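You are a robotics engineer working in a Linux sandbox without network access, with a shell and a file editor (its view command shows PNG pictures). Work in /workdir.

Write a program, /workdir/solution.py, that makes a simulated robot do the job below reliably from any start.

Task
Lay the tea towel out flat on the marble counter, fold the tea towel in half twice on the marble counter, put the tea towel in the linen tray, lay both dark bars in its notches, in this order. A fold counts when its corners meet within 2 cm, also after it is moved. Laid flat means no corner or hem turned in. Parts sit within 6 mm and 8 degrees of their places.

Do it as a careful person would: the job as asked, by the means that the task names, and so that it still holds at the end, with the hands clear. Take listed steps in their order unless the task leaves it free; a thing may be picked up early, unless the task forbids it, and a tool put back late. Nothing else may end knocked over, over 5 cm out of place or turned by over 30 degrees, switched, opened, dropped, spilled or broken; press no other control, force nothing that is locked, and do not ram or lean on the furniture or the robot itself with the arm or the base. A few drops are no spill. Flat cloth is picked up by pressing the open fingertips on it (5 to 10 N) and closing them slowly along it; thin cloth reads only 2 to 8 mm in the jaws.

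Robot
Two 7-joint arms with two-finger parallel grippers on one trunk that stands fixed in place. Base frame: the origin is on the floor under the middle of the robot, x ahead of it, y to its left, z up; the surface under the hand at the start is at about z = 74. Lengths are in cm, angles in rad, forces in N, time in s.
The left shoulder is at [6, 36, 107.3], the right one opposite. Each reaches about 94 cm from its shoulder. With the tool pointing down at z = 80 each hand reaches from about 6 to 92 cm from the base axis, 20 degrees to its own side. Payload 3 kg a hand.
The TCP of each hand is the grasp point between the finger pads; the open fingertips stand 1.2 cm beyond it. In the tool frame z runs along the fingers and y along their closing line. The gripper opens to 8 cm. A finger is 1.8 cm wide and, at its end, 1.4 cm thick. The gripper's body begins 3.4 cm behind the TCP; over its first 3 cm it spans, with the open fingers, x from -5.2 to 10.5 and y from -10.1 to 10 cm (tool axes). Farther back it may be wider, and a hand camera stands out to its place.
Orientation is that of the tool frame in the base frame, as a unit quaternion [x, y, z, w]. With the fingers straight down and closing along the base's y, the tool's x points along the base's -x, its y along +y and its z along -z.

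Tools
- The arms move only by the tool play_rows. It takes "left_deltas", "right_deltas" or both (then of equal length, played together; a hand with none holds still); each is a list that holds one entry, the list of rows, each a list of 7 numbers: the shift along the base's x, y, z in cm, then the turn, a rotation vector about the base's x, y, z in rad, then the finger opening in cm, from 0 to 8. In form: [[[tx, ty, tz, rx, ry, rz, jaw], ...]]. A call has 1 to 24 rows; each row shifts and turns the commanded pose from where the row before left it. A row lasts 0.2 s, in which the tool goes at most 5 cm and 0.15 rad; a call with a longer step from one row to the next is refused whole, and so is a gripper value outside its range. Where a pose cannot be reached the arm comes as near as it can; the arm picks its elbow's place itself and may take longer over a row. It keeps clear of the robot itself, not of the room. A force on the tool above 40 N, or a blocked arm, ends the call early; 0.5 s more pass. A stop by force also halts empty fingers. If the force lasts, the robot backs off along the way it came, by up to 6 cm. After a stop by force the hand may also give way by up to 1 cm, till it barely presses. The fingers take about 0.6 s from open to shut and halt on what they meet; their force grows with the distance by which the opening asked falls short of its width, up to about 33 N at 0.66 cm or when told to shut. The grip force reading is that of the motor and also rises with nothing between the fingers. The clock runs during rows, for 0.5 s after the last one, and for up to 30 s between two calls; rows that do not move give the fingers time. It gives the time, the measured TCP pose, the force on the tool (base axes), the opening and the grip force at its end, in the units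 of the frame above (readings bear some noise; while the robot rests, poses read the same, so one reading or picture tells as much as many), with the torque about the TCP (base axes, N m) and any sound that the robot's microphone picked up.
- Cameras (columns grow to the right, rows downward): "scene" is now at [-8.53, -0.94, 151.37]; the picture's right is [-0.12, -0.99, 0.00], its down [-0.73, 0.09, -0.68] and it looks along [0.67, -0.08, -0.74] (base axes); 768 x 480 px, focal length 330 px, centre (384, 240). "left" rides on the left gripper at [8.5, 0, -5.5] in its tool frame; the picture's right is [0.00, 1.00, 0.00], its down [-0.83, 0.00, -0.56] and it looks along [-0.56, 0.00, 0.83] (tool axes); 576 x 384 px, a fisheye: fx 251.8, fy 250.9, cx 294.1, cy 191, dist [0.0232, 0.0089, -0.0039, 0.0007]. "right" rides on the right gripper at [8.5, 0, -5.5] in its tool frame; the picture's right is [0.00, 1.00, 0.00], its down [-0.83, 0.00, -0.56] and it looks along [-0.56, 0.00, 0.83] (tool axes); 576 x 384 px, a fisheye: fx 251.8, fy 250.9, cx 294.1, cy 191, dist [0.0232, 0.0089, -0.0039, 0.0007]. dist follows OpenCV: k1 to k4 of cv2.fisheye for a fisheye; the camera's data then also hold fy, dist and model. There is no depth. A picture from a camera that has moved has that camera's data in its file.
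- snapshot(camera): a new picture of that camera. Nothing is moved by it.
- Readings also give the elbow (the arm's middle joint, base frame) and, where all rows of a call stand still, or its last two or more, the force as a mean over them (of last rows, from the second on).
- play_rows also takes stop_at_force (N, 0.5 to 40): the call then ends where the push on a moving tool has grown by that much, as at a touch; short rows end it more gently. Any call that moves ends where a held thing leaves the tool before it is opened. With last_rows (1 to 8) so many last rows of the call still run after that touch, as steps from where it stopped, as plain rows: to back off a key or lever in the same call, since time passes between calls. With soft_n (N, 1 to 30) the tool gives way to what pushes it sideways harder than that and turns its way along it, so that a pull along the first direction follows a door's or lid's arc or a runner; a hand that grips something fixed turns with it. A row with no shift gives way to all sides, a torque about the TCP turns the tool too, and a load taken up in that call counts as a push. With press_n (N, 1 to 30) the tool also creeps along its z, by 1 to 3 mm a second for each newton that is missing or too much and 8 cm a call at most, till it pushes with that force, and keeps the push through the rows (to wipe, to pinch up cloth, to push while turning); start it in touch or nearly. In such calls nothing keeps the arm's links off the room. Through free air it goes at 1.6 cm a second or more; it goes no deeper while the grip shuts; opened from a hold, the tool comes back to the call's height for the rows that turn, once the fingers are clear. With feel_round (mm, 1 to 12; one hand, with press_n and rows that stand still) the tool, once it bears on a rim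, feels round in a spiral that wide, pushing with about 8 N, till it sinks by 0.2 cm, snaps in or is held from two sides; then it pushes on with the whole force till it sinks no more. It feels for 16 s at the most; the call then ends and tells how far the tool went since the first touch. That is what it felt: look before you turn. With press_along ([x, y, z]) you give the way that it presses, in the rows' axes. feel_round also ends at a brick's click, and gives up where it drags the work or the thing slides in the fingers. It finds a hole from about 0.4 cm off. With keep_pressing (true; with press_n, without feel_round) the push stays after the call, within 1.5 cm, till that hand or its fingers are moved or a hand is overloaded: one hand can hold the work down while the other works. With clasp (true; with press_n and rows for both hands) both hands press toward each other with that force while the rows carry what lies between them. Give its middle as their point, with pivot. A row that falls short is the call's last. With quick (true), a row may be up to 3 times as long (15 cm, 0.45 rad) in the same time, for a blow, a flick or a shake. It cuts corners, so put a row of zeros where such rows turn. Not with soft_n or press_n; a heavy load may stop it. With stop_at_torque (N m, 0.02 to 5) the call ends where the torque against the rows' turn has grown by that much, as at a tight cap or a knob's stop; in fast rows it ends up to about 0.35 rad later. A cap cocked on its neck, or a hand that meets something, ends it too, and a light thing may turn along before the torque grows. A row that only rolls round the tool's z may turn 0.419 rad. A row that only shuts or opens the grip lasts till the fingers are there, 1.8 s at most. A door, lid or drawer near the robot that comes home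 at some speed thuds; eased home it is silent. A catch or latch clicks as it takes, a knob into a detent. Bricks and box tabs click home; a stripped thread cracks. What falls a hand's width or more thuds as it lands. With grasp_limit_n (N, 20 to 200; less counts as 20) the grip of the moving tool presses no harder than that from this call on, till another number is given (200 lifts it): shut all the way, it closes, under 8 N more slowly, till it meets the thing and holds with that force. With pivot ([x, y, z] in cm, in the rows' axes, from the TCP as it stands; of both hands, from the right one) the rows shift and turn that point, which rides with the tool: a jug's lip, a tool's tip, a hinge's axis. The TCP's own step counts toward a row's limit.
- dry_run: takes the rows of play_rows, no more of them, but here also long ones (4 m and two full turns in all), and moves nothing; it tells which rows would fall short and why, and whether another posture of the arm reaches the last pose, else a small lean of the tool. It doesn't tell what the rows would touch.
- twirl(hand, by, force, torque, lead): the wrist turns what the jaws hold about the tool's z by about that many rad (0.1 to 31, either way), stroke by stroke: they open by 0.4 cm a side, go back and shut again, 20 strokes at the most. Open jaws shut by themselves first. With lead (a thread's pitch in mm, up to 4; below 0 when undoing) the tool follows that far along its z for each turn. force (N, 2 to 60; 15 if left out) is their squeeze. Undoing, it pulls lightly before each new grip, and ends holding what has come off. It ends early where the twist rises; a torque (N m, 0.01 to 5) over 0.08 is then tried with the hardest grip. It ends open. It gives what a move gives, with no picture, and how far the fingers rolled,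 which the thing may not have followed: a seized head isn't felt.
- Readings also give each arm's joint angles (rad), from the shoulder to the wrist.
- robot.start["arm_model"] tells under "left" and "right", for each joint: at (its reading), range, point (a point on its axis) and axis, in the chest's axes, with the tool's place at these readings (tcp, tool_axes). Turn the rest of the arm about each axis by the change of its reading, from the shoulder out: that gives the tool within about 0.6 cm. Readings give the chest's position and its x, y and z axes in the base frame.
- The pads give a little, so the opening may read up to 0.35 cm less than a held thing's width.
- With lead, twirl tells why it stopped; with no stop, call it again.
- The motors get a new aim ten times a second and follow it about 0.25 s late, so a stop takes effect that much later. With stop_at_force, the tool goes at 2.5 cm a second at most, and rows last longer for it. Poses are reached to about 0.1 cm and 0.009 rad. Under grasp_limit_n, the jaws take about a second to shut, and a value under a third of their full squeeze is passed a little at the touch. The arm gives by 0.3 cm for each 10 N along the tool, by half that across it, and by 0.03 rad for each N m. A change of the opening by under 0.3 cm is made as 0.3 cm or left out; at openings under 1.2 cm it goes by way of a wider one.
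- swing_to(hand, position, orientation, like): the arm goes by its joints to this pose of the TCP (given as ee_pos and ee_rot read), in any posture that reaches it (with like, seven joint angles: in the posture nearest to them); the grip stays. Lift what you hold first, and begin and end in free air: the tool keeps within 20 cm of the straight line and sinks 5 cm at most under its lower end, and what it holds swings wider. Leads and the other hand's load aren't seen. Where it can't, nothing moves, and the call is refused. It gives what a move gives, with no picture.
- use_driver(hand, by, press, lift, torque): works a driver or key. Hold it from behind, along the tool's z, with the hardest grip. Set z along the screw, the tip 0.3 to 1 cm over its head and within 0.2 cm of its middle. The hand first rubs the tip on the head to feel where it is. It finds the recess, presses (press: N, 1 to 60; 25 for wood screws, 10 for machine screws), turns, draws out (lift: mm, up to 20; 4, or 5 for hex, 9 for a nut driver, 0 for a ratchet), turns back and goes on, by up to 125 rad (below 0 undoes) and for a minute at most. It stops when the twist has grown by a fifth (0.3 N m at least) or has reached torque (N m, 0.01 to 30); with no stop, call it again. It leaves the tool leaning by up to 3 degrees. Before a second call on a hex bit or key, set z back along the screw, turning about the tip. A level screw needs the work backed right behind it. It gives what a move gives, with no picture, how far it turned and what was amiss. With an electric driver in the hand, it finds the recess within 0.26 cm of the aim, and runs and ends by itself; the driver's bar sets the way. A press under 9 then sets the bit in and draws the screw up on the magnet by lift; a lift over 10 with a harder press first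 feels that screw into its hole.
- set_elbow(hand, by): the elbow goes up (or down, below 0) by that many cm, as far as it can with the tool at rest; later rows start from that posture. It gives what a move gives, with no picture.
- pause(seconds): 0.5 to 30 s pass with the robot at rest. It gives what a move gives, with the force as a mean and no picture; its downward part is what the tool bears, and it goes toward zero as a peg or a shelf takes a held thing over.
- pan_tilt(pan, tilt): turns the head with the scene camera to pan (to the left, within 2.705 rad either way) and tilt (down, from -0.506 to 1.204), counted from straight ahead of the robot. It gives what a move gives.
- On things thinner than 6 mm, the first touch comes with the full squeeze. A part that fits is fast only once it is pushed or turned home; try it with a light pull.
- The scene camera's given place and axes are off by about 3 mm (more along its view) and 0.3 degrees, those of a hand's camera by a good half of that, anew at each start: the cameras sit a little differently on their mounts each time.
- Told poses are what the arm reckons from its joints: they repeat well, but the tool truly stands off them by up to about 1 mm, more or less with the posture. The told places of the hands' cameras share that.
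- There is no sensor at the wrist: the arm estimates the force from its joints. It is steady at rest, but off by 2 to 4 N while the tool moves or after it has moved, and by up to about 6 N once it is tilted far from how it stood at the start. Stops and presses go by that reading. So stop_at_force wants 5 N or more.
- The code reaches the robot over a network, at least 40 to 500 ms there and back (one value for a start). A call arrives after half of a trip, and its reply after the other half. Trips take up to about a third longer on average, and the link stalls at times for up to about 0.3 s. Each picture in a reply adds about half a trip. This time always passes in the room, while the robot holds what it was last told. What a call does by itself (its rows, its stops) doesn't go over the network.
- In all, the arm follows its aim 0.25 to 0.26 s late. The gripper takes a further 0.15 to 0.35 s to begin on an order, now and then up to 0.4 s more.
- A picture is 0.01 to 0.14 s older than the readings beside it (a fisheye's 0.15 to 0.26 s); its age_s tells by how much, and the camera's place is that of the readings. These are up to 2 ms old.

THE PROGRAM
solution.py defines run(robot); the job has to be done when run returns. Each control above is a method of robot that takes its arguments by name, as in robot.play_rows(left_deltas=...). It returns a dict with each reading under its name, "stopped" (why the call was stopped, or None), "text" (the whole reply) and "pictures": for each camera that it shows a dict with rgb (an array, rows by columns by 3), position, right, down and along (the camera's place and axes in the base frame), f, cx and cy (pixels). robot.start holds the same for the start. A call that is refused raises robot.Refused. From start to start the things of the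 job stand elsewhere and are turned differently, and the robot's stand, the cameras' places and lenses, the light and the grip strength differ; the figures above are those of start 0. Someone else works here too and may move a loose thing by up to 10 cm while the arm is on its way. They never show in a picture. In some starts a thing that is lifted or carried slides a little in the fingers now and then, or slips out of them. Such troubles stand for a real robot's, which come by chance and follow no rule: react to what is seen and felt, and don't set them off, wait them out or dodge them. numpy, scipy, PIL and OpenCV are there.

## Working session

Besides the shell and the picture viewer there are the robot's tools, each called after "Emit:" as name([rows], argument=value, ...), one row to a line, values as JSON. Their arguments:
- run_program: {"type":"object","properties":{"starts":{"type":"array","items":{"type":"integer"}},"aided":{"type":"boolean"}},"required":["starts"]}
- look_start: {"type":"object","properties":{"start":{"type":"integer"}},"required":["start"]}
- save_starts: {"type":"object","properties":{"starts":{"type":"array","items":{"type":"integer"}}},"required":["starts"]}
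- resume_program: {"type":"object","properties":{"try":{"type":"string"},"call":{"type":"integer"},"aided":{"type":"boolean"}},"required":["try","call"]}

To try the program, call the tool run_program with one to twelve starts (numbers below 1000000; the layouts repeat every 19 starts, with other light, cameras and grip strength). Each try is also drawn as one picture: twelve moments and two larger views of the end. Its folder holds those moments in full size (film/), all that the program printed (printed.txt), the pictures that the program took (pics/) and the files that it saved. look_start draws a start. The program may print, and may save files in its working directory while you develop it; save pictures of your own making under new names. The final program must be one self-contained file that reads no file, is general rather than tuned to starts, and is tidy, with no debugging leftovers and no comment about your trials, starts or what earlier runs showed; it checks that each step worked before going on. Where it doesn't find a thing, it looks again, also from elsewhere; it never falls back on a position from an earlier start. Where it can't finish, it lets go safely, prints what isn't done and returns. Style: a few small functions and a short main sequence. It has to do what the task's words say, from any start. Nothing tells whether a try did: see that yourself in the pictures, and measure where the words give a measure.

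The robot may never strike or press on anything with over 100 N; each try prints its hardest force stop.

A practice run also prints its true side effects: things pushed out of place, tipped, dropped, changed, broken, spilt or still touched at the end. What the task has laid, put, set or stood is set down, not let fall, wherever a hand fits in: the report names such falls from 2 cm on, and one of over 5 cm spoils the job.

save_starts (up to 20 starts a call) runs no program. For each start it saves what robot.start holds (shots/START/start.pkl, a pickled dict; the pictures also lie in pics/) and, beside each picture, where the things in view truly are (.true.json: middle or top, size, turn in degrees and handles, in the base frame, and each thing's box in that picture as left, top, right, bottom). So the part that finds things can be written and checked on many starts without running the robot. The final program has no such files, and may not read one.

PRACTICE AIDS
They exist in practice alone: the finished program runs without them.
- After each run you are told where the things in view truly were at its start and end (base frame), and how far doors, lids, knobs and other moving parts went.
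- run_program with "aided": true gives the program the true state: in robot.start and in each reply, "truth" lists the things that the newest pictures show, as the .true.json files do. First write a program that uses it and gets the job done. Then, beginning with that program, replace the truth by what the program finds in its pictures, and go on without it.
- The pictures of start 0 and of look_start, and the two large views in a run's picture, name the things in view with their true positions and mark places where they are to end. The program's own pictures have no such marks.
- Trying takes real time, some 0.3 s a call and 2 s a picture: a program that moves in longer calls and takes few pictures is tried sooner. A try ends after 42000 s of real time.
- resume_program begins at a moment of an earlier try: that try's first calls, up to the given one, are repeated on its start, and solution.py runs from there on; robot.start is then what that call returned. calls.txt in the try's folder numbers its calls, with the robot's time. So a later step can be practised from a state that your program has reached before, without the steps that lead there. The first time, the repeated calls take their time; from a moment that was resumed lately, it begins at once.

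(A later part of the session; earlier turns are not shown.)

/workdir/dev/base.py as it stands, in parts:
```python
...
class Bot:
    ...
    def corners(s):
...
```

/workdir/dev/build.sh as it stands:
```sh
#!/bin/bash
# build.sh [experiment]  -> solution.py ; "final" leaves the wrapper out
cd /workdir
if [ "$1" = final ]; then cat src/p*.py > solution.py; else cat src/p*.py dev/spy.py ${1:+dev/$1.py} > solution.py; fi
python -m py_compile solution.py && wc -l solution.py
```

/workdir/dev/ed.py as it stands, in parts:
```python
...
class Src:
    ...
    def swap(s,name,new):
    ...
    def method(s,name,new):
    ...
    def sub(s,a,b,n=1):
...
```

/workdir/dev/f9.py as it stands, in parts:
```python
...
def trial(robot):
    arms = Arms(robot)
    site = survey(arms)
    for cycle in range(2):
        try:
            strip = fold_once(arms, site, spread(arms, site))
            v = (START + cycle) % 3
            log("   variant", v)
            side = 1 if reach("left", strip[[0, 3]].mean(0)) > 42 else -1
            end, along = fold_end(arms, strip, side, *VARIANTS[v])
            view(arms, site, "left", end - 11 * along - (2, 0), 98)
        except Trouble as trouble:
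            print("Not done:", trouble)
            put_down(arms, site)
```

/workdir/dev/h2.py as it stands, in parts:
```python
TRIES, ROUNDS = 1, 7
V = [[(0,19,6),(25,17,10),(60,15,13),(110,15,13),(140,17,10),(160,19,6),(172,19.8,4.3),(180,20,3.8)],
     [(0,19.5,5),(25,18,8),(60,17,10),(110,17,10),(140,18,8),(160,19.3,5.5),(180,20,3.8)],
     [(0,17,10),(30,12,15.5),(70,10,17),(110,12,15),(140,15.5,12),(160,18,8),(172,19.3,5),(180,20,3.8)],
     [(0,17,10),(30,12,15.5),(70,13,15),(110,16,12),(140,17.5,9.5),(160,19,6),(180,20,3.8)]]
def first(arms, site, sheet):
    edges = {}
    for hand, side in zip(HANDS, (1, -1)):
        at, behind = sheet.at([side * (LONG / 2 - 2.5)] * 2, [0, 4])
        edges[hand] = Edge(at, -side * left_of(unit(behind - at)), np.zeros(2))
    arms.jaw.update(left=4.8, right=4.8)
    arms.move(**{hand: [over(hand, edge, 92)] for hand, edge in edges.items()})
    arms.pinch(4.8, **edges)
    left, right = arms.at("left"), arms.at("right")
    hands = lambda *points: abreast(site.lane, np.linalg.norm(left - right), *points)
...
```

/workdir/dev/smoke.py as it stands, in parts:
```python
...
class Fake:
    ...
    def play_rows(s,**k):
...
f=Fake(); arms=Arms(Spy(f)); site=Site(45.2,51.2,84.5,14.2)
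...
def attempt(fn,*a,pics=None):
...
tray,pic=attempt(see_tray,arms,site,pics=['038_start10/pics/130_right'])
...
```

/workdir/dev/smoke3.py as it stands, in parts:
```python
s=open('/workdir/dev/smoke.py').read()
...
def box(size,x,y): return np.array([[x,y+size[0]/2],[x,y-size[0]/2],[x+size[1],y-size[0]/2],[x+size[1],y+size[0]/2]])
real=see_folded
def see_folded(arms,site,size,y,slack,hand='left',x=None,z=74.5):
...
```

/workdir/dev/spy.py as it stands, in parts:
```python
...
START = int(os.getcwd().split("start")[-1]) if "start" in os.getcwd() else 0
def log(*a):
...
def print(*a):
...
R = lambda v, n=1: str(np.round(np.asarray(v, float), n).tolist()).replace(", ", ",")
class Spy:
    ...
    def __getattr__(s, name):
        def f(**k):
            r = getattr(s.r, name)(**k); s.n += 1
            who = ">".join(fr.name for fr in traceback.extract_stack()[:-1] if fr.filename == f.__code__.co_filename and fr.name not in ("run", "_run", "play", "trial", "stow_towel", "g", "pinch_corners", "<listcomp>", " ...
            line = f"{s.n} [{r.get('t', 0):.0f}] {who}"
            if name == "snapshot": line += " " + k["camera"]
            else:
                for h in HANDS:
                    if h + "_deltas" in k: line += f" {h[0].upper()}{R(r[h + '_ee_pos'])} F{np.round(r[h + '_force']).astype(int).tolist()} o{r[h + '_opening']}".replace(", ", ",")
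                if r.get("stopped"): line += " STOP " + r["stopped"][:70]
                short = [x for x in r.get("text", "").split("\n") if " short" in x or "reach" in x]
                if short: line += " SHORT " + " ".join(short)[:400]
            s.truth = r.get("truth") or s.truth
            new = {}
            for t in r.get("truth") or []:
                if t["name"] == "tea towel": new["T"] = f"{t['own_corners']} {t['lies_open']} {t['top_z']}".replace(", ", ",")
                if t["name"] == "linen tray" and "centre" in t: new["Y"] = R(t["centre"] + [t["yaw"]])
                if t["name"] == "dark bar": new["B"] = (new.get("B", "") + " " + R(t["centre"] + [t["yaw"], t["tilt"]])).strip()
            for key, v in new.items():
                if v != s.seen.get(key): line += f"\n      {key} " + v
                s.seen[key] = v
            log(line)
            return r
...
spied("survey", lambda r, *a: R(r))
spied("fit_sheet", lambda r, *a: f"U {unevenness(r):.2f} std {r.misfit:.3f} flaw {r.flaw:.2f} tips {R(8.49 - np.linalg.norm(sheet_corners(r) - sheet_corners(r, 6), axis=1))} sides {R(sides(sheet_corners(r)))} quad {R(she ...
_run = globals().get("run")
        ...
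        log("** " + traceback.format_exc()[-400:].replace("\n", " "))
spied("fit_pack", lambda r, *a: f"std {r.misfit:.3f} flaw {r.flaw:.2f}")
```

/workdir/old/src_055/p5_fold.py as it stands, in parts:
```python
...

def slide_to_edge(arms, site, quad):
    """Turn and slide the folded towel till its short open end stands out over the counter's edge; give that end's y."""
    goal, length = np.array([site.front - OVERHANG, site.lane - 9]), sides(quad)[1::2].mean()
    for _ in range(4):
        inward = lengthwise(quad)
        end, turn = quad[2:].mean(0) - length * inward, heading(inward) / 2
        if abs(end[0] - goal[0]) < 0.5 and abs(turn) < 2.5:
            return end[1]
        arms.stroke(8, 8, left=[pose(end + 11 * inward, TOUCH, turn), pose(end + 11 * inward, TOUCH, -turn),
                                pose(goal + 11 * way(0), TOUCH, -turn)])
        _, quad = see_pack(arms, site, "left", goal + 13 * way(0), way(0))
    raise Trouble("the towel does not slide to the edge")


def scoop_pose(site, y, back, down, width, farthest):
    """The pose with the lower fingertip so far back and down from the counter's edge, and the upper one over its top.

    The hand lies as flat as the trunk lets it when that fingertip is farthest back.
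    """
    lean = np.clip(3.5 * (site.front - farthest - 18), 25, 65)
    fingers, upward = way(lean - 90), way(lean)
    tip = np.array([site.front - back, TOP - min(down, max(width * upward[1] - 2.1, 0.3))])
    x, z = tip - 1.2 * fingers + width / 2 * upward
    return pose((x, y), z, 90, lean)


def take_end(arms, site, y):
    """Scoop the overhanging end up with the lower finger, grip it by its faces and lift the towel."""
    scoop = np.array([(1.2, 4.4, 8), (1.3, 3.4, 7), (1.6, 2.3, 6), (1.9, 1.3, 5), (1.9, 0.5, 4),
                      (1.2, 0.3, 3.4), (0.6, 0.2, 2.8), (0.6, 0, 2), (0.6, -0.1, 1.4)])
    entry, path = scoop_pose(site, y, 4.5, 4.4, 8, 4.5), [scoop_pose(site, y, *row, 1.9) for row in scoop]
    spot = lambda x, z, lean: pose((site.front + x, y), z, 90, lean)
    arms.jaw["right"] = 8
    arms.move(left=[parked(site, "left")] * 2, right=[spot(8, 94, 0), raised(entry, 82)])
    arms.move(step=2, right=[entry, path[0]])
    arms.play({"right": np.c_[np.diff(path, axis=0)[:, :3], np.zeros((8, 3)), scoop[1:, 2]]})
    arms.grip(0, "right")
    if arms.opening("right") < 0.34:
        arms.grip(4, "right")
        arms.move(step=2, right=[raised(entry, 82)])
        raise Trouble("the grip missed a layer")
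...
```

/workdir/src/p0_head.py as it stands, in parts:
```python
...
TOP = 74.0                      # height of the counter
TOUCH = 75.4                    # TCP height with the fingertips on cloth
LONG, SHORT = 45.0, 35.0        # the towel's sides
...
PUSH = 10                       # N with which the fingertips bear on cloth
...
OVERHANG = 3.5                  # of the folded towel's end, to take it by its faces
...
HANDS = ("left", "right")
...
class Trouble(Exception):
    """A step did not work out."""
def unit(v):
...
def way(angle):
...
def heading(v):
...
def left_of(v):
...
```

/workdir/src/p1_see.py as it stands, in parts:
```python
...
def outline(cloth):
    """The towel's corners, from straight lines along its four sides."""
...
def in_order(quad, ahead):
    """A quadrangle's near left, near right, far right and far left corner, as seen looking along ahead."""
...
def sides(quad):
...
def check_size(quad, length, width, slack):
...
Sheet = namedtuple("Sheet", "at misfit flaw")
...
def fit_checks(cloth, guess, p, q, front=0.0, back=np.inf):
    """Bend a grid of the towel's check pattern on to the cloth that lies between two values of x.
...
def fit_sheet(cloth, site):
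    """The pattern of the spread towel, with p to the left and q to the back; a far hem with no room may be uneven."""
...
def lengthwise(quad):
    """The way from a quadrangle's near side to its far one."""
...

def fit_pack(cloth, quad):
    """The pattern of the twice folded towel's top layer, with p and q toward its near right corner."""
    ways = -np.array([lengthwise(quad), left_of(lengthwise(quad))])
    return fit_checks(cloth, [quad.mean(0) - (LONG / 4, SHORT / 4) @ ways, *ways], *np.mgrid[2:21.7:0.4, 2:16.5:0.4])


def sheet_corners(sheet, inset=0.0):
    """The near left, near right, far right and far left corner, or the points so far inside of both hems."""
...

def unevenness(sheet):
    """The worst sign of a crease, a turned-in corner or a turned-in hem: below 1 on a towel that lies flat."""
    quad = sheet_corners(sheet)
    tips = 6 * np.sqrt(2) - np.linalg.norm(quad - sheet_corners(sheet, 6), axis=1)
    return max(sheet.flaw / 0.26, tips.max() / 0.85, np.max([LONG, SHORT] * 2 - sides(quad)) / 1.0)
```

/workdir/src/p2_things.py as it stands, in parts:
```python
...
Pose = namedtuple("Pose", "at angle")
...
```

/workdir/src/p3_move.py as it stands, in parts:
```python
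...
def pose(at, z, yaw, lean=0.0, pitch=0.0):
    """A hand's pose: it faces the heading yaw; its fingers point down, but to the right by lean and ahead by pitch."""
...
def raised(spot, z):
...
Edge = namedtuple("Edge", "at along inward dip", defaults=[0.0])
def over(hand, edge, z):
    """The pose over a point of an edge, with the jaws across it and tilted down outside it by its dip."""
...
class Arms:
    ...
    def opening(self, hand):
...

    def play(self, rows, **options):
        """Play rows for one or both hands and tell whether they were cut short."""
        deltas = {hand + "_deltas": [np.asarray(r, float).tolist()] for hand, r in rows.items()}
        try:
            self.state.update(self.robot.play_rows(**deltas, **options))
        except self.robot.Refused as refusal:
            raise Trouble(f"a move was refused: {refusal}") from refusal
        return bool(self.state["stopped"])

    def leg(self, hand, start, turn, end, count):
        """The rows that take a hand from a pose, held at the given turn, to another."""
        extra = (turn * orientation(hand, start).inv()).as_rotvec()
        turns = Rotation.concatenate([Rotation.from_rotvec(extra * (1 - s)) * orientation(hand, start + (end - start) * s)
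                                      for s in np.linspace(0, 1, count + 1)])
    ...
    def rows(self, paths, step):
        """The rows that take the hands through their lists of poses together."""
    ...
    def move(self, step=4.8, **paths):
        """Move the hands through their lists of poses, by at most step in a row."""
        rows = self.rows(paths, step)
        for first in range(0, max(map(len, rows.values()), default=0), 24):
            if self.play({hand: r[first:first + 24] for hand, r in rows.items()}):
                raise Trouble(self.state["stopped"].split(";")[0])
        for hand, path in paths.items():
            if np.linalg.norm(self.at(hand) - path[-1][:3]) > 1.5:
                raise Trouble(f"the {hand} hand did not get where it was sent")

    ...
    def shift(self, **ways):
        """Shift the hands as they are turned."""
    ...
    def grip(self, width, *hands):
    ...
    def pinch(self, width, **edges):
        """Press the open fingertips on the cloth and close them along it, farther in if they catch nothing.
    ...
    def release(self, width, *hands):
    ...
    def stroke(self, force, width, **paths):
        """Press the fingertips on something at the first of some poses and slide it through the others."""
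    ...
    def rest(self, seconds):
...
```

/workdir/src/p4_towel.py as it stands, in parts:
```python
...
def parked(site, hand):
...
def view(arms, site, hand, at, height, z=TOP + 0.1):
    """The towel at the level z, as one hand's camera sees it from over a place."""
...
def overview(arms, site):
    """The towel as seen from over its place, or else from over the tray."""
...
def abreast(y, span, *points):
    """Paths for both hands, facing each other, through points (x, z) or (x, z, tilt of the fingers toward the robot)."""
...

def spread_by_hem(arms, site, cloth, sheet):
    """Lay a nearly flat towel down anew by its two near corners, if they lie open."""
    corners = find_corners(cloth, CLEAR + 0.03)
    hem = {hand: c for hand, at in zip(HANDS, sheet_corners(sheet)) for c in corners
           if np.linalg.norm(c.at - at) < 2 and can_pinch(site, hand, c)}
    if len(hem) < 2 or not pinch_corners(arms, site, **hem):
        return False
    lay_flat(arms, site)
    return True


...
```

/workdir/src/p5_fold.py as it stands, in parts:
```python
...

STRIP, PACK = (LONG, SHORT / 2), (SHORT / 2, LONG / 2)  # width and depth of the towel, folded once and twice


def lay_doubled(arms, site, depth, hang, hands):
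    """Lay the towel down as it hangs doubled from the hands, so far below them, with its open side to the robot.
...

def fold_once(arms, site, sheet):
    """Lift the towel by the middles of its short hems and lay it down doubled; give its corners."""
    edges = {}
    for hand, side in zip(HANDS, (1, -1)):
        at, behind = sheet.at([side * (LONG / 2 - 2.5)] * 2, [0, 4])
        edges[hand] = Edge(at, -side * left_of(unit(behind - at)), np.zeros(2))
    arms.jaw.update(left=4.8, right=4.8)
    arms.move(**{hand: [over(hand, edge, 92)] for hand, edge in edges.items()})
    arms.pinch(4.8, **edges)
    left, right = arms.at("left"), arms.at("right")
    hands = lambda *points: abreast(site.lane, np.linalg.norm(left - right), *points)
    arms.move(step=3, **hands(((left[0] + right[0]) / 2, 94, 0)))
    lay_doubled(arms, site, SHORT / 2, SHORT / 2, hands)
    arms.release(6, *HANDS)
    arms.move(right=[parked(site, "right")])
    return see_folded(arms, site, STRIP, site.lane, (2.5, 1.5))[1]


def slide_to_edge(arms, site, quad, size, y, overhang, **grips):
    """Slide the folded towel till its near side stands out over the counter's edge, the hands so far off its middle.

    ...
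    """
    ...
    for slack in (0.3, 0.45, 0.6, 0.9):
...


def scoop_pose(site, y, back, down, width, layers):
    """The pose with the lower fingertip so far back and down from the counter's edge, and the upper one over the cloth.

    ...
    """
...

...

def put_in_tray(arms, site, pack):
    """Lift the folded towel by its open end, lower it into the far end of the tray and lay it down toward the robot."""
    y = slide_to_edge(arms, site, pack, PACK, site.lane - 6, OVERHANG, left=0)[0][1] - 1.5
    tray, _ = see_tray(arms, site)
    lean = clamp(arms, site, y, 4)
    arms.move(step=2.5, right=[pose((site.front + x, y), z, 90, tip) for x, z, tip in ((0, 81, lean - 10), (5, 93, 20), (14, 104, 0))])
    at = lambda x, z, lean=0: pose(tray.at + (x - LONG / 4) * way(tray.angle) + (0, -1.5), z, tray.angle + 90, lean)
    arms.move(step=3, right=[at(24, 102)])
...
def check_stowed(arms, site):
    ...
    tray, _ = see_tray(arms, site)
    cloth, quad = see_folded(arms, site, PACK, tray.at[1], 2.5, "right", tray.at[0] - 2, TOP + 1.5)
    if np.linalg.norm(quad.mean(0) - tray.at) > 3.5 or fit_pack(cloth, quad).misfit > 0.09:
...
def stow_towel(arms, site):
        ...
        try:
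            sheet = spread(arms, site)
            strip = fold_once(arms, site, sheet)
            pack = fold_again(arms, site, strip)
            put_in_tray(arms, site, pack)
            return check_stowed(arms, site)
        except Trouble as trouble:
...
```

```bash
cd /workdir; grep -h -B3 "refused" runs/0[56]*/log.txt | cut -c1-330 | head -40; python - <<'E'
import glob,numpy as np,re
out=[]
for d in sorted(glob.glob('runs/06[012]_start*')):
    T=None;last=None
    for l in open(d+'/log.txt'):
        if l.startswith('      T'): T=np.array(eval(l.split()[1]))
        if l.startswith('   fit_sheet') and float(l.split()[2])<1.3:
            n=lambda a,b:np.linalg.norm(T[a]-T[b])
            out.append((d[5:],n(0,2),n(1,3),n(0,1),n(2,3),n(0,3),n(1,2),int(np.argmax(T[:,1]-T[:,0]))))
for o in out: print(o[0],*['%.1f'%v for v in o[1:-1]],o[-1])
E
```

```text
      T [[44.1,16.8,74.8],[43.2,18.2,74.4],[42.6,17.5,74.2],[45.6,18.4,75.1]] 0.2 82.1
110 [239] spread>spread_by_corner>lay_diagonal>move L[37.5,19.9,106.0] F[-1,-20,-1] o0.46 R[37.5,-6.4,106.1] F[1,19,-2] o0.35
      T [[32.0,1.7,100.0],[34.4,3.5,97.3],[34.3,4.0,94.7],[31.1,3.4,105.0]] 0.15 107.7
** Spreading the towel again: a move was refused: the rows must be a list of 1 to 24 entries
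--
      T [[61.1,25.5,81.3],[58.5,25.3,80.2],[60.1,25.9,74.1],[55.5,25.7,79.9]] 0.19 81.6
142 [310] spread>spread_by_corner>lay_diagonal>move L[37.0,35.7,106.0] F[-1,-12,0] o0.21 R[36.7,8.8,106.2] F[0,12,0] o0.28
      T [[35.6,11.4,106.1],[36.8,9.3,105.1],[40.5,26.9,79.8],[36.5,22.9,84.8]] 0.14 106.5
** Spreading the towel again: a move was refused: the rows must be a list of 1 to 24 entries
--
      T [[30.4,3.4,72.1],[34.7,5.2,74.5],[33.9,5.1,71.7],[30.2,4.4,71.8]] 0.09 93.4
95 [264] fold_again>lay_doubled>move L[31.5,19.7,92.2] F[-4,4,1] o0.42 R[31.5,6.0,92.2] F[-1,0,0] o0.26
      T [[30.5,3.4,71.4],[34.6,5.3,73.7],[33.8,5.2,71.0],[30.3,4.4,71.1]] 0.09 92.6
** Starting over with the towel: a move was refused: row 14 steps farther than a row can; nothing moved
--
20 [45] tr>move L[48.5,-10.9,87.9] F[-2,-1,0] o1.43 R[34.2,-11.0,87.9] F[-2,-2,0] o1.45
21 [51] tr>move L[48.5,-14.1,88.0] F[-1,0,-1] o1.43 R[34.2,-14.1,87.9] F[1,-2,0] o1.45
22 [57] tr>move L[48.5,-17.2,88.0] F[-1,0,-1] o1.43 R[34.3,-17.1,88.0] F[0,-1,-1] o1.45
**  y-19 a move was refused: row 3 steps farther than a row can; nothing moved
--
18 [27] tr>move L[58.5,-5.2,88.0] F[0,0,-1] o1.46 R[44.1,-5.3,88.0] F[0,2,2] o1.37
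J y-5 l [58.5,-5.2,88.0] [0.54,0.59,0.14,1.74,-0.12,0.81,-2.4] e[26.0,22.0,129.0] r [44.1,-5.3,88.0] [2.11,1.01,-0.9,2.62,0.96,-0.5,1.33] e[-4.0,-7.0,120.0]
19 [33] tr>move L[58.5,-11.9,88.0] F[0,-1,-1] o1.46 R[44.1,-12.0,88.0] F[2,2,0] o1.37
**  y-19 a move was refused: row 23 steps farther than a row can; nothing moved
--
19 [40] tr>move L[53.4,-12.4,88.1] F[1,0,0] o1.45 R[39.1,-12.4,88.0] F[-1,0,0] o1.43
20 [46] tr>move L[53.5,-14.8,88.1] F[1,0,0] o1.45 R[39.1,-14.8,88.0] F[-1,-1,-1] o1.43
21 [51] tr>move L[53.4,-17.2,88.1] F[-1,2,0] o1.45 R[39.1,-17.2,87.9] F[0,-1,-1] o1.43
**  y-22 a move was refused: row 20 steps farther than a row can; nothing moved
--
23 [62] tr>move L[53.4,-16.7,89.6] F[0,1,-1] o1.45 R[39.1,-16.7,89.4] F[1,-2,-1] o1.43
24 [68] tr>move L[53.4,-16.5,90.3] F[1,0,0] o1.45 R[39.1,-16.5,90.1] F[0,-2,0] o1.43
25 [73] tr>move L[53.5,-16.2,91.0] F[0,2,0] o1.45 R[39.1,-16.2,90.8] F[0,-2,-2] o1.43
**  y-16 a move was refused: row 24 steps farther than a row can; nothing moved
--
J y-12 l [53.2,-11.5,82.0] [1.16,0.76,-0.42,1.7,0.42,0.77,-2.6] e[20.0,12.0,125.0] r [38.8,-11.3,82.1] [-0.95,-1.16,2.4,2.78,0.9,-0.56,2.06] e[-8.0,-7.0,114.0]
19 [38] tr>move L[53.2,-12.6,84.4] F[-2,0,-2] o1.43 R[38.8,-12.8,84.4] F[0,0,-1] o1.4
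20 [44] tr>move L[53.3,-13.9,86.8] F[-1,1,-1] o1.43 R[38.7,-14.2,86.8] F[0,0,0] o1.4
**  y-14 a move was refused: row 3 steps farther than a row can; nothing moved
--
061_start166 57.6 55.9 44.6 45.0 34.7 34.9 0
061_start168 57.7 55.8 44.8 45.1 34.5 34.8 0
061_start172 57.7 55.7 43.8 45.1 34.9 35.4 0
061_start173 58.1 56.5 45.0 45.2 35.2 35.4 0
061_start177 57.8 56.1 44.5 45.4 34.9 35.0 0
061_start178 57.9 56.0 44.9 45.1 34.9 35.0 0
061_start179 57.8 55.5 44.6 44.8 34.0 35.5 2
062_start180 55.3 56.1 43.2 44.6 33.9 34.7 3
062_start181 57.8 55.3 44.0 45.3 34.8 34.6 0
062_start182 57.4 56.5 44.7 45.0 34.9 35.2 0
062_start183 57.2 56.6 45.1 44.7 34.6 35.3 2
062_start185 57.7 56.0 45.1 44.4 35.0 35.1 0
062_start186 57.9 55.4 44.2 45.2 34.4 35.3 0
062_start187 57.9 55.8 44.8 45.1 34.9 34.8 0
062_start188 57.9 55.7 44.6 45.3 34.3 35.1 0
062_start188 58.0 56.0 44.7 45.1 35.0 35.2 0
062_start189 57.9 55.5 44.6 45.0 34.4 35.3 0
062_start190 57.4 55.2 43.8 44.9 34.4 35.1 0
062_start191 57.6 54.3 44.9 43.4 33.7 35.1 0
```

```bash
cd /workdir; cat dev/ed.py; cat dev/f6.py dev/f8.py; cat dev/story.py; sed -n 1,143p src/p2_things.py | grep -n "def \|^[A-Z]"
```

```text
import re
class Src:
    def __init__(s,name): s.p='/workdir/src/'+name+'.py'; s.t=open(s.p).read()
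    def __enter__(s): return s
    def __exit__(s,*e):
        if not e[0]: open(s.p,'w').write(s.t.rstrip('\n')+'\n')
    def swap(s,name,new):
        i=s.t.index('\ndef '+name+'(')+1; j=s.t.find('\n\n\n',i); j=len(s.t) if j<0 else j+3
        s.t=s.t[:i]+(new.strip('\n')+'\n\n\n' if new else '')+s.t[j:]
    def method(s,name,new):
        i=s.t.index('\n    def '+name+'(')+1; j=s.t.find('\n\n    def ',i); j=len(s.t) if j<0 else j+2
        s.t=s.t[:i]+(new.strip('\n')+'\n\n' if new else '')+s.t[j:]
    def sub(s,a,b,n=1):
        assert s.t.count(a)>=1 and (n==0 or s.t.count(a)==n),(a,s.t.count(a)); s.t=s.t.replace(a,b)
TRIES, ROUNDS = 1, 6
CREASE = (4.8, 4.2)[START % 2]
def trial(robot):
    arms = Arms(robot)
    site = survey(arms)
    try: stow_towel(arms, site)
    except Trouble as trouble: print("Not done:", trouble)
TRIES, ROUNDS = 1, 8
import sys,re,glob,numpy as np
# one line a try: the sequence of steps with outcomes
def errs(T,k):
    d=lambda a,b: np.linalg.norm(T[a]-T[b])
    if k==1: return f'{d(0,3):.1f},{d(1,2):.1f}'
    return f'{max(d(a,b) for a in range(4) for b in range(a)):.1f}'
sel=sys.argv[3:] 
for d in sorted(glob.glob(f'runs/{int(sys.argv[1]):03d}_start*'),key=lambda s:int(s.split('start')[1])):
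    if sel and d.split('start')[1] not in sel: continue
    L=open(d+'/log.txt').read().split('\n'); T=None; out=[]; last=''; pend=None
    for i,l in enumerate(L):
        if l.startswith('      T'): T=np.array(eval(l.split()[1])); op=l.split()[2]
        elif l.startswith('**'):
            m=re.sub(r'np\.float64|array','',l[3:]); out.append('{'+(m[-70:] if 'Error' in m or 'Trouble' in m else re.sub('^[^:]*: (the )?','',m)[:int(sys.argv[2]) if len(sys.argv)>2 else 30])+'}')
        elif l.startswith('   fit_sheet'): out.append(f"U{l.split()[2]}@{n}({op})")
        elif l.startswith('   lies_on_top False'): out.append('under')
        elif l.startswith('   variant'): out.append('v'+l.split()[1])
        elif l.startswith('   bar_shift'): out.append('shift'+l.split()[1])
        elif l.startswith('   in_order') and 'overview' not in last:
            k=1 if 'fold_once' in last or 'fold_again>slide' in last else 2
            out.append(f"{'strip' if k==1 else 'tray' if 'stowed' in last else 'pack'}{n}={errs(T,k)}")
        elif l[:1].isdigit():
            n,t,who=l.split()[:3]
            if re.search(r'pinch>grip(>shift)?$',who):
                s=''
                for h,p,o in re.findall(r' ([LR])(\[[^]]*\]) F\S+ o([\d.]+)',l):
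                    p=np.array(eval(p)); k=np.linalg.norm(T-p,axis=1).argmin(); s+=f'{h}c{k}({np.linalg.norm((T[k]-p)[:2]):.0f},{o})' if 'fold' not in who else f'{h}{o}'
                out.append(f"{n}{'tail' if 'tail' in who else ''}:{s}")
            for w,c in (('trail','~'),('lay_diagonal','△'),('lay_flat','LAY'),('square_up','SQUARE'),('pinch_flap','FLAP'),('fetch_towel','FETCH'),('draw_in','DRAW'),('fetch_bar>stroke','DRAG'),('smooth','SMOOTH'),('fold_once','F1'),('fold_again','F2'),('put_in_tray','STOW'),('take_bar','BAR')):
                if w in who and w not in last: out.append(c)
            if 'STOP' in l and 'feel' not in who: out.append(f"!{n}:{l.split('STOP')[1].split(':')[-1][:22]}")
            last=who
    print(d[9:].replace('start','s'),t,' '.join(out))
1:Counter = namedtuple("Counter", "front left")
2:Pose = namedtuple("Pose", "at angle")
5:def commonest(values, within=0.7):
12:def find_counter(pic):
24:def find_card(pics, counter):
28:    def card(s):
33:    def prints(s):
37:    def discord(s):
49:def ramp(value, zero, one):
53:def like_tray(light, red, yellow):
57:def like_bar(light, red, yellow):
61:def outside(points, oblong, size):
66:Box = namedtuple("Box", "size bottom end_top side_top likeness")
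67:TRAY_BOX = Box(TRAY, TOP, END_WALL, RIM, like_tray)
70:def bar_box(bottom):
74:def fit_box(pic, box, rough):
85:    def misfit(s):
95:def find_boxes(pic, counter, box):
114:def notch_lines(tray):
119:def profile(pic, line, along, z, aside=0.0):
126:def bar_lies_in(pic, line):
131:def bar_shift(pic, line):
135:    def middle(inside, length):
```

```bash
cd /workdir; cp -r src old/src_062; python - <<'E'
import sys; sys.path.insert(0,'dev')
from ed import Src
with Src('p1_see') as s:
    s.swap('fit_pack','''
def fit_pack(cloth, quad):
    """The pattern of the twice folded towel's top layer, with p and q toward its near left corner."""
    ways = np.array([-lengthwise(quad), left_of(lengthwise(quad))])
    return fit_checks(cloth, [quad.mean(0) - (LONG / 4, SHORT / 4) @ ways, *ways], *np.mgrid[2:21.7:0.4, 2:16.5:0.4])
''')
    s.sub('''def unevenness(sheet):''','''def skew(sheet):
    """How far the far hem lies to the left of the near one."""
    near_left, near_right, far_right, far_left = sheet_corners(sheet)
    excess = np.linalg.norm(near_right - far_left) - np.linalg.norm(near_left - far_right)
    return excess * np.hypot(LONG, SHORT) / LONG / 2


def unevenness(sheet):''')
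with Src('p3_move') as s:
    s.method('play','''
    def play(self, rows, **options):
        """Play rows for one or both hands and tell whether they were cut short."""
        for first in range(0, max(map(len, rows.values()), default=0), 24):
            deltas = {hand + "_deltas": [np.asarray(r[first:first + 24], float).tolist()] for hand, r in rows.items()}
            try:
                self.state.update(self.robot.play_rows(**deltas, **options))
            except self.robot.Refused as refusal:
                raise Trouble(f"a move was refused: {refusal}") from refusal
            if self.state["stopped"]:
                return True
        return False
''')
    s.sub('''        rows = self.rows(paths, step)
        for first in range(0, max(map(len, rows.values()), default=0), 24):
            if self.play({hand: r[first:first + 24] for hand, r in rows.items()}):
                raise Trouble(self.state["stopped"].split(";")[0])
''','''        if self.play(self.rows(paths, step)):
            raise Trouble(self.state["stopped"].split(";")[0])
''')
with Src('p4_towel') as s:
    s.sub('''def spread_by_hem(arms''','''def unskew(arms, site, sheet, by):
    """Stretch the spread towel's shorter diagonal, so that its far hem goes so far to the left."""
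    depth = min(SHORT - 4, site.back - 6 - sheet_corners(sheet)[:2, 0].mean())
    left, right = sheet.at([LONG / 2 - 4, 4 - LONG / 2], np.array([depth, 4])[::1 if by > 0 else -1] - SHORT / 2)
    pull = 0.4 * abs(by) * unit(left - right)
    arms.stroke(PUSH, 0, left=(pose(left, TOUCH, 0), pose(left + pull, TOUCH, 0)),
                right=(pose(right, TOUCH, 0), pose(right - pull, TOUCH, 0)))


def spread_by_hem(arms''')
with Src('p5_fold') as s:
    s.sub('''STRIP, PACK = (LONG, SHORT / 2), (SHORT / 2, LONG / 2)  # width and depth of the towel, folded once and twice


''','')
    s.swap('lay_doubled','')
    s.swap('facing','')
    s.swap('see_folded','''
def see_pack(arms, site, hand, at, inward, z=TOP + 0.7):
    """A plan of the twice folded towel and its corners, as seen looking inward from its short open end."""
    cloth = view(arms, site, hand, at, z + 24, z)
    return cloth, check_size(in_order(outline(cloth), inward), SHORT / 2, LONG / 2, (2.5, 3.5))
''')
    s.swap('fold_once','''
def fold_once(arms, site, sheet):
    """Lift the towel by the middles of its short hems and lay it down doubled, with its open side to the robot.

    Its hems come up over the counter's edge, which keeps their corners from turning under.
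    """
    edges = {}
    for hand, side in zip(HANDS, (1, -1)):
        at, behind = sheet.at([side * (LONG / 2 - 2.5)] * 2, [0, 4])
        edges[hand] = Edge(at, -side * left_of(unit(behind - at)), np.zeros(2))
    arms.jaw.update(left=4.8, right=4.8)
    arms.move(**{hand: [over(hand, edge, 92)] for hand, edge in edges.items()})
    arms.pinch(4.8, **edges)
    left, right = arms.at("left"), arms.at("right")
    span, edge, x = np.linalg.norm(left - right), site.front, site.front + 20.5
    arms.move(step=3, **abreast(site.lane, span, ((left[0] + right[0]) / 2, 94), (edge - 4, 94)))
    arms.rest(1)
    arms.move(step=2.5, **abreast(site.lane, span, (edge - 4, 89.5), (edge + 3, 89.5), (edge + 10, 87, 10),
                                  (x - 6, 81, 25), (x - 3.5, 77.7, 25), (x, 77.6, 25)))
''')
    s.swap('fold_again','''
def fold_again(arms, site):
    """Let go of the fold's right end and swing its left end round on to it."""
    left, right = arms.at("left")[:2], arms.at("right")[:2]
    middle, half = (left + right) / 2, np.linalg.norm(left - right) / 2
    arms.release(6, "right")
    arms.move(right=[parked(site, "right")])
    arc = ((0, 0.85, 10, 10), (30, 0.6, 15.5, 0), (70, 0.5, 17, 0), (110, 0.6, 15, -4), (140, 0.78, 12, -14),
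           (160, 0.9, 8, -21), (172, 0.965, 5, -25), (180, 1, 3.8, -25))
    arms.move(step=2.5, left=[pose(middle + share * half * way(90 + turn), TOP + height, turn - 90, lean)
                              for turn, share, height, lean in arc])
    arms.release(6, "left")


def check_folded(arms, site):
    """Make sure that the top layer covers the others evenly, and give the folded towel's corners."""
    cloth, quad = see_pack(arms, site, "left", (site.front + 12, site.lane - 11), way(90))
    top = fit_pack(cloth, quad)
    log("   pack", R(top.at(LONG / 2, SHORT / 2) - quad[0]), R(top.at(LONG / 2, 0) - quad[1]))
    return quad
''')
    s.swap('slide_to_edge','')
    s.swap('scoop_pose','')
    s.swap('clamp','')
    s.sub('''def put_in_tray(''','''def slide_to_edge(arms, site, quad):
    """Turn and slide the folded towel till its short open end stands out over the counter's edge; give that end's y."""
    goal, length = np.array([site.front - OVERHANG, site.lane - 11]), sides(quad)[1::2].mean()
    for slack in (0.4, 0.4, 0.5, 0.7, 0.9):
        inward = lengthwise(quad)
        end, turn = quad[2:].mean(0) - length * inward, heading(inward) / 2
        if abs(end[0] - goal[0]) < slack and abs(turn) < 5 * slack:
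            return end[1]
        arms.stroke(8, 8, left=[pose(end + 11 * inward, TOUCH, turn), pose(end + 11 * inward, TOUCH, -turn),
                                pose(goal + 11 * way(0), TOUCH, -turn)])
        _, quad = see_pack(arms, site, "left", goal + 13 * way(0), way(0))
    raise Trouble("the towel does not slide to the edge")


def scoop_pose(site, y, back, down, width):
    """The pose with the lower fingertip so far back and down from the counter's edge, and the upper one over the cloth.

    The hand lies as flat as the trunk lets it.
    """
    lean = np.clip(3.5 * (site.front - max(back, 1.7) - 18), 25, 65)
    fingers, upward = way(lean - 90), way(lean)
    tip = np.array([site.front - back, TOP - min(down, max(width * upward[1] - 2, 0.3))])
    x, z = tip - 1.2 * fingers + width / 2 * upward
    return pose((x, y), z, 90, lean)


def clamp(arms, site, y):
    """Scoop the overhanging end up with the right hand's lower finger and grip it by its faces; give the hand's lean."""
    entry = scoop_pose(site, y, 4.5, 4.4, 8)
    arms.move(left=[parked(site, "left")], right=[pose((site.front + 8, y), 94, 90)])
    for gap in (0.6, 0.4, 1.0):
        scoop = np.array([(gap, 4.4, 8), (gap, 3.5, 8), (gap, 2.7, 8), (1.1, 2.3, 7), (1.2, 1.9, 6), (1.5, 1.3, 5),
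                          (1.7, 0.5, 4), (1.2, 0.3, 3.4), (0.8, 0.2, 2.8), (0.7, 0, 2), (0.6, -0.1, 1.4)])
        path = [scoop_pose(site, y, *row) for row in scoop]
        arms.jaw["right"] = 8
        arms.move(right=[raised(entry, 82)])
        arms.move(step=2, right=[entry, path[0]])
        if not arms.play({"right": np.c_[np.diff(path, axis=0)[:, :3], np.zeros((len(path) - 1, 3)), scoop[1:, 2]]}):
            arms.grip(0, "right")
            if arms.opening("right") > 0.38:
                return path[0][4]
        arms.jaw["right"] = max(arms.opening("right"), 3)
        arms.shift(right=(-4, 0, 0))
        arms.shift(right=(0, 0, 6))
    raise Trouble("the grip misses a layer")


def put_in_tray(''')
    s.sub('''    y = slide_to_edge(arms, site, pack, PACK, site.lane - 6, OVERHANG, left=0)[0][1] - 1.5
''','''    y = slide_to_edge(arms, site, pack) + 1.5
''')
    s.sub('clamp(arms, site, y, 4)','clamp(arms, site, y)')
    s.sub('+ (0, -1.5), z','+ (0, 1.5), z')
    s.sub('''see_folded(arms, site, PACK, tray.at[1], 2.5, "right", tray.at[0] - 2, TOP + 1.5)''','''see_pack(arms, site, "right", tray.at - (2, 0), way(tray.angle), TOP + 1.5)''')
    s.sub('''            sheet = spread(arms, site)
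            strip = fold_once(arms, site, sheet)
            pack = fold_again(arms, site, strip)
            put_in_tray(arms, site, pack)
''','''            fold_once(arms, site, spread(arms, site))
            fold_again(arms, site)
            put_in_tray(arms, site, check_folded(arms, site))
''')
t=open('dev/spy.py').read()
t=t.replace('''                if r.get("stopped"): line''','''                for h in HANDS:
                    if h + "_deltas" in k or k.get("hand") == h: line += f" J{h[0]}{R(r[h + '_joint angles'])}"
                if r.get("stopped"): line''')
t=t.replace('''f"U {unevenness(r):.2f} std''','''f"U {unevenness(r):.2f} skew {skew(r):.2f} std''')
open('dev/spy.py','w').write(t)
open('dev/h3.py','w').write('''TRIES, ROUNDS = 1, 7
_spread = spread
def spread(arms, site):
    sheet = _spread(arms, site)
    for k in range(3):
        lack = 0.4 - skew(sheet)
        if lack < 0.35: break
        by = lack + (0.5, 1.0, 1.8)[(START + k) % 3]
        log("   variant %.1f>%.1f" % (skew(sheet), by))
        unskew(arms, site, sheet, by)
        sheet = fit_sheet(overview(arms, site), site)
    log("   variant %.1f" % skew(sheet))
    return sheet
''')
E
grep -n "def run" -A12 src/p6_bars.py | head -5; cat dev/smoke3.py | head -60; dev/build.sh h3
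```

```text
102:def run(robot):
103-    arms = Arms(robot)
104-    try:
105-        site = survey(arms)
106-        stow_towel(arms, site)
s=open('/workdir/dev/smoke.py').read()
exec(s[:s.index("for h in HANDS: arms.white")]); exec(s[s.index("def attempt"):s.index("a='016_start10")])
f.pics=['/workdir/shots/10/pics/000_left']
shape=np.zeros((42,2)); shape[0]=(65,14); shape[6]=(0.5,22.5); shape[1]=(17.5,0)
sh=Sheet(lambda p,q:(np.polynomial.legendre.legvander2d(np.divide(p,22.5),np.divide(q,17.5),(6,5))@shape).squeeze(),.05,.2)
def box(size,x,y): return np.array([[x,y+size[0]/2],[x,y-size[0]/2],[x+size[1],y-size[0]/2],[x+size[1],y+size[0]/2]])
real=see_folded
def see_folded(arms,site,size,y,slack,hand='left',x=None,z=74.5):
    return view(arms,site,hand,(x or site.front+12,y),100,z), box(size,site.front-3.5 if x else site.front+3,y)
st=attempt(fold_once,arms,site,sh); pk=attempt(fold_again,arms,site,st)
see_tray=lambda *a:(Pose(np.array([73.,-37]),0),None)
attempt(put_in_tray,arms,site,pk); attempt(check_stowed,arms,site); attempt(real,arms,site,PACK,10,2)
attempt(lay_flat,arms,site); attempt(put_down,arms,site)
1342 solution.py
```

```bash
cd /workdir; cat > dev/smoke3.py <<'E'
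s=open('/workdir/dev/smoke.py').read()
exec(s[:s.index("for h in HANDS: arms.white")]); exec(s[s.index("def attempt"):s.index("a='016_start10")])
f.pics=['/workdir/shots/10/pics/000_left']
shape=np.zeros((42,2)); shape[0]=(65,14); shape[6]=(0.5,22.5); shape[1]=(17.5,0)
sh=Sheet(lambda p,q:(np.polynomial.legendre.legvander2d(np.divide(p,22.5),np.divide(q,17.5),(6,5))@shape).squeeze(),.05,.2)
def box(c,a): return np.array([c+u*11.25*way(a)+v*8.75*way(a+90) for u,v in ((-1,1),(-1,-1),(1,-1),(1,1))])
real=see_pack
def see_pack(arms,site,hand,at,inward,z=74.5):
    return view(arms,site,hand,at,100,z), box(np.array([site.front+(12 if inward[1]>.5 else 7.75),site.lane-11]),heading(inward))
attempt(unskew,arms,site,sh,1.5); attempt(fold_once,arms,site,sh); attempt(fold_again,arms,site); pk=attempt(check_folded,arms,site)
see_tray=lambda *a:(Pose(np.array([73.,-37]),0),None)
attempt(put_in_tray,arms,site,pk); attempt(check_stowed,arms,site); attempt(real,arms,site,'left',(60,10),way(0))
attempt(lay_flat,arms,site); attempt(put_down,arms,site)
E
cat dev/smoke.py | head -50; python dev/smoke3.py 2>&1 | tail -20
```

```text
import sys;sys.path.insert(0,'/workdir/dev')
from tools import *
os.chdir('/tmp'); 
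if os.path.exists('log.txt'): os.remove('log.txt')
exec(open('/workdir/solution.py').read())
class Fake:
    class Refused(Exception): pass
    def __init__(s):
        s.start=pickle.load(open('/workdir/shots/10/start.pkl','rb')); s.st={k:v for k,v in s.start.items() if k!='pictures'}; s.pics=[]; s.hold=0.5; s.t=0
    def play_rows(s,**k):
        n=set()
        for h in HANDS:
            if h+'_deltas' in k:
                rows=np.array(k[h+'_deltas'][0]); n.add(len(rows)); assert 1<=len(rows)<=24 and rows.shape[1]==7
                assert np.linalg.norm(rows[:,:3],axis=1).max()<=5 and np.linalg.norm(rows[:,3:6],axis=1).max()<=.15 and 0<=rows[:,6].min()<=rows[:,6].max()<=8
                s.st[h+'_ee_pos']=(np.array(s.st[h+'_ee_pos'])+rows[:,:3].sum(0)).tolist(); r=Rotation.from_quat(s.st[h+'_ee_rot'])
                for x in rows: r=Rotation.from_rotvec(x[3:6])*r
                s.st[h+'_ee_rot']=r.as_quat().tolist(); s.st[h+'_opening']=max(rows[-1,6],s.hold)
        assert len(n)==1; s.t+=.2*n.pop()+.5
        return {**s.st,'stopped':None,'t':s.t}
    def pause(s,seconds): return {**s.st,'stopped':None}
    def snapshot(s,camera):
        p=s.pics.pop(0) if len(s.pics)>1 else s.pics[0]
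        return {'pictures':{camera:load(p)}}
f=Fake(); arms=Arms(Spy(f)); site=Site(45.2,51.2,84.5,14.2)
for h in HANDS: arms.white[h]=marble_white(load(glob.glob(f'/workdir/runs/016_start10/pics/00[45]_{h}.png')[0])['rgb'])
def attempt(fn,*a,pics=None):
    if pics: f.pics=['/workdir/runs/'+p for p in pics]
    try:
        r=fn(*a); builtins.print(fn.__name__,'ok',str(r)[:100].replace('\n',' ')); return r
    except Trouble as e: builtins.print(fn.__name__,'Trouble',e)
a='016_start10/pics/'
attempt(survey,arms,pics=[a+'001_scene',a+'004_left',a+'005_right'])
cl=attempt(overview,arms,site,pics=[a+'009_left'])
attempt(spread_by_corner,arms,site,cl,pics=[a+'011_left',a+'035_right'])
attempt(shake_out,arms,site,pics=[a+'009_left'])
attempt(draw_in,arms,site,'left',Corner(np.array([45.,30]),way(-90),way(0),0))
attempt(lay_diagonal,arms,site); attempt(pinch_mate,arms,site,pics=[a+'035_right'])
for k in range(4): attempt(lay_flat,arms,site)
for p in ('099_left',):
    cl=attempt(overview,arms,site,pics=[a+p]); sh=attempt(fit_sheet,cl,site.front)
    if sh:
        builtins.print(unevenness(sh),in_place(site,sh),slant(sh))
        attempt(spread_by_hem,arms,site,sh); attempt(fold_once,arms,site,sh)
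attempt(fold_again,arms,site,-1,pics=['038_start10/pics/075_left'])
attempt(slide_to_edge,arms,site,-1,pics=['038_start10/pics/101_left'])
tray,pic=attempt(see_tray,arms,site,pics=['038_start10/pics/130_right'])
attempt(take_corners,arms,site,5.0)
for START,side in enumerate((1,-1,1)): attempt(lay_in_tray,arms,tray,side)
attempt(check_stowed,arms,site)
unskew ok None
fold_once ok None
fold_again ok None
check_folded ok [[48.45 -8.05]  [65.95 -8.05]  [65.95 14.45]  [48.45 14.45]]
put_in_tray ok None
check_stowed Trouble the towel does not lie neatly in the tray
see_pack Trouble the towel is out of shape
lay_flat ok None
put_down ok None
```

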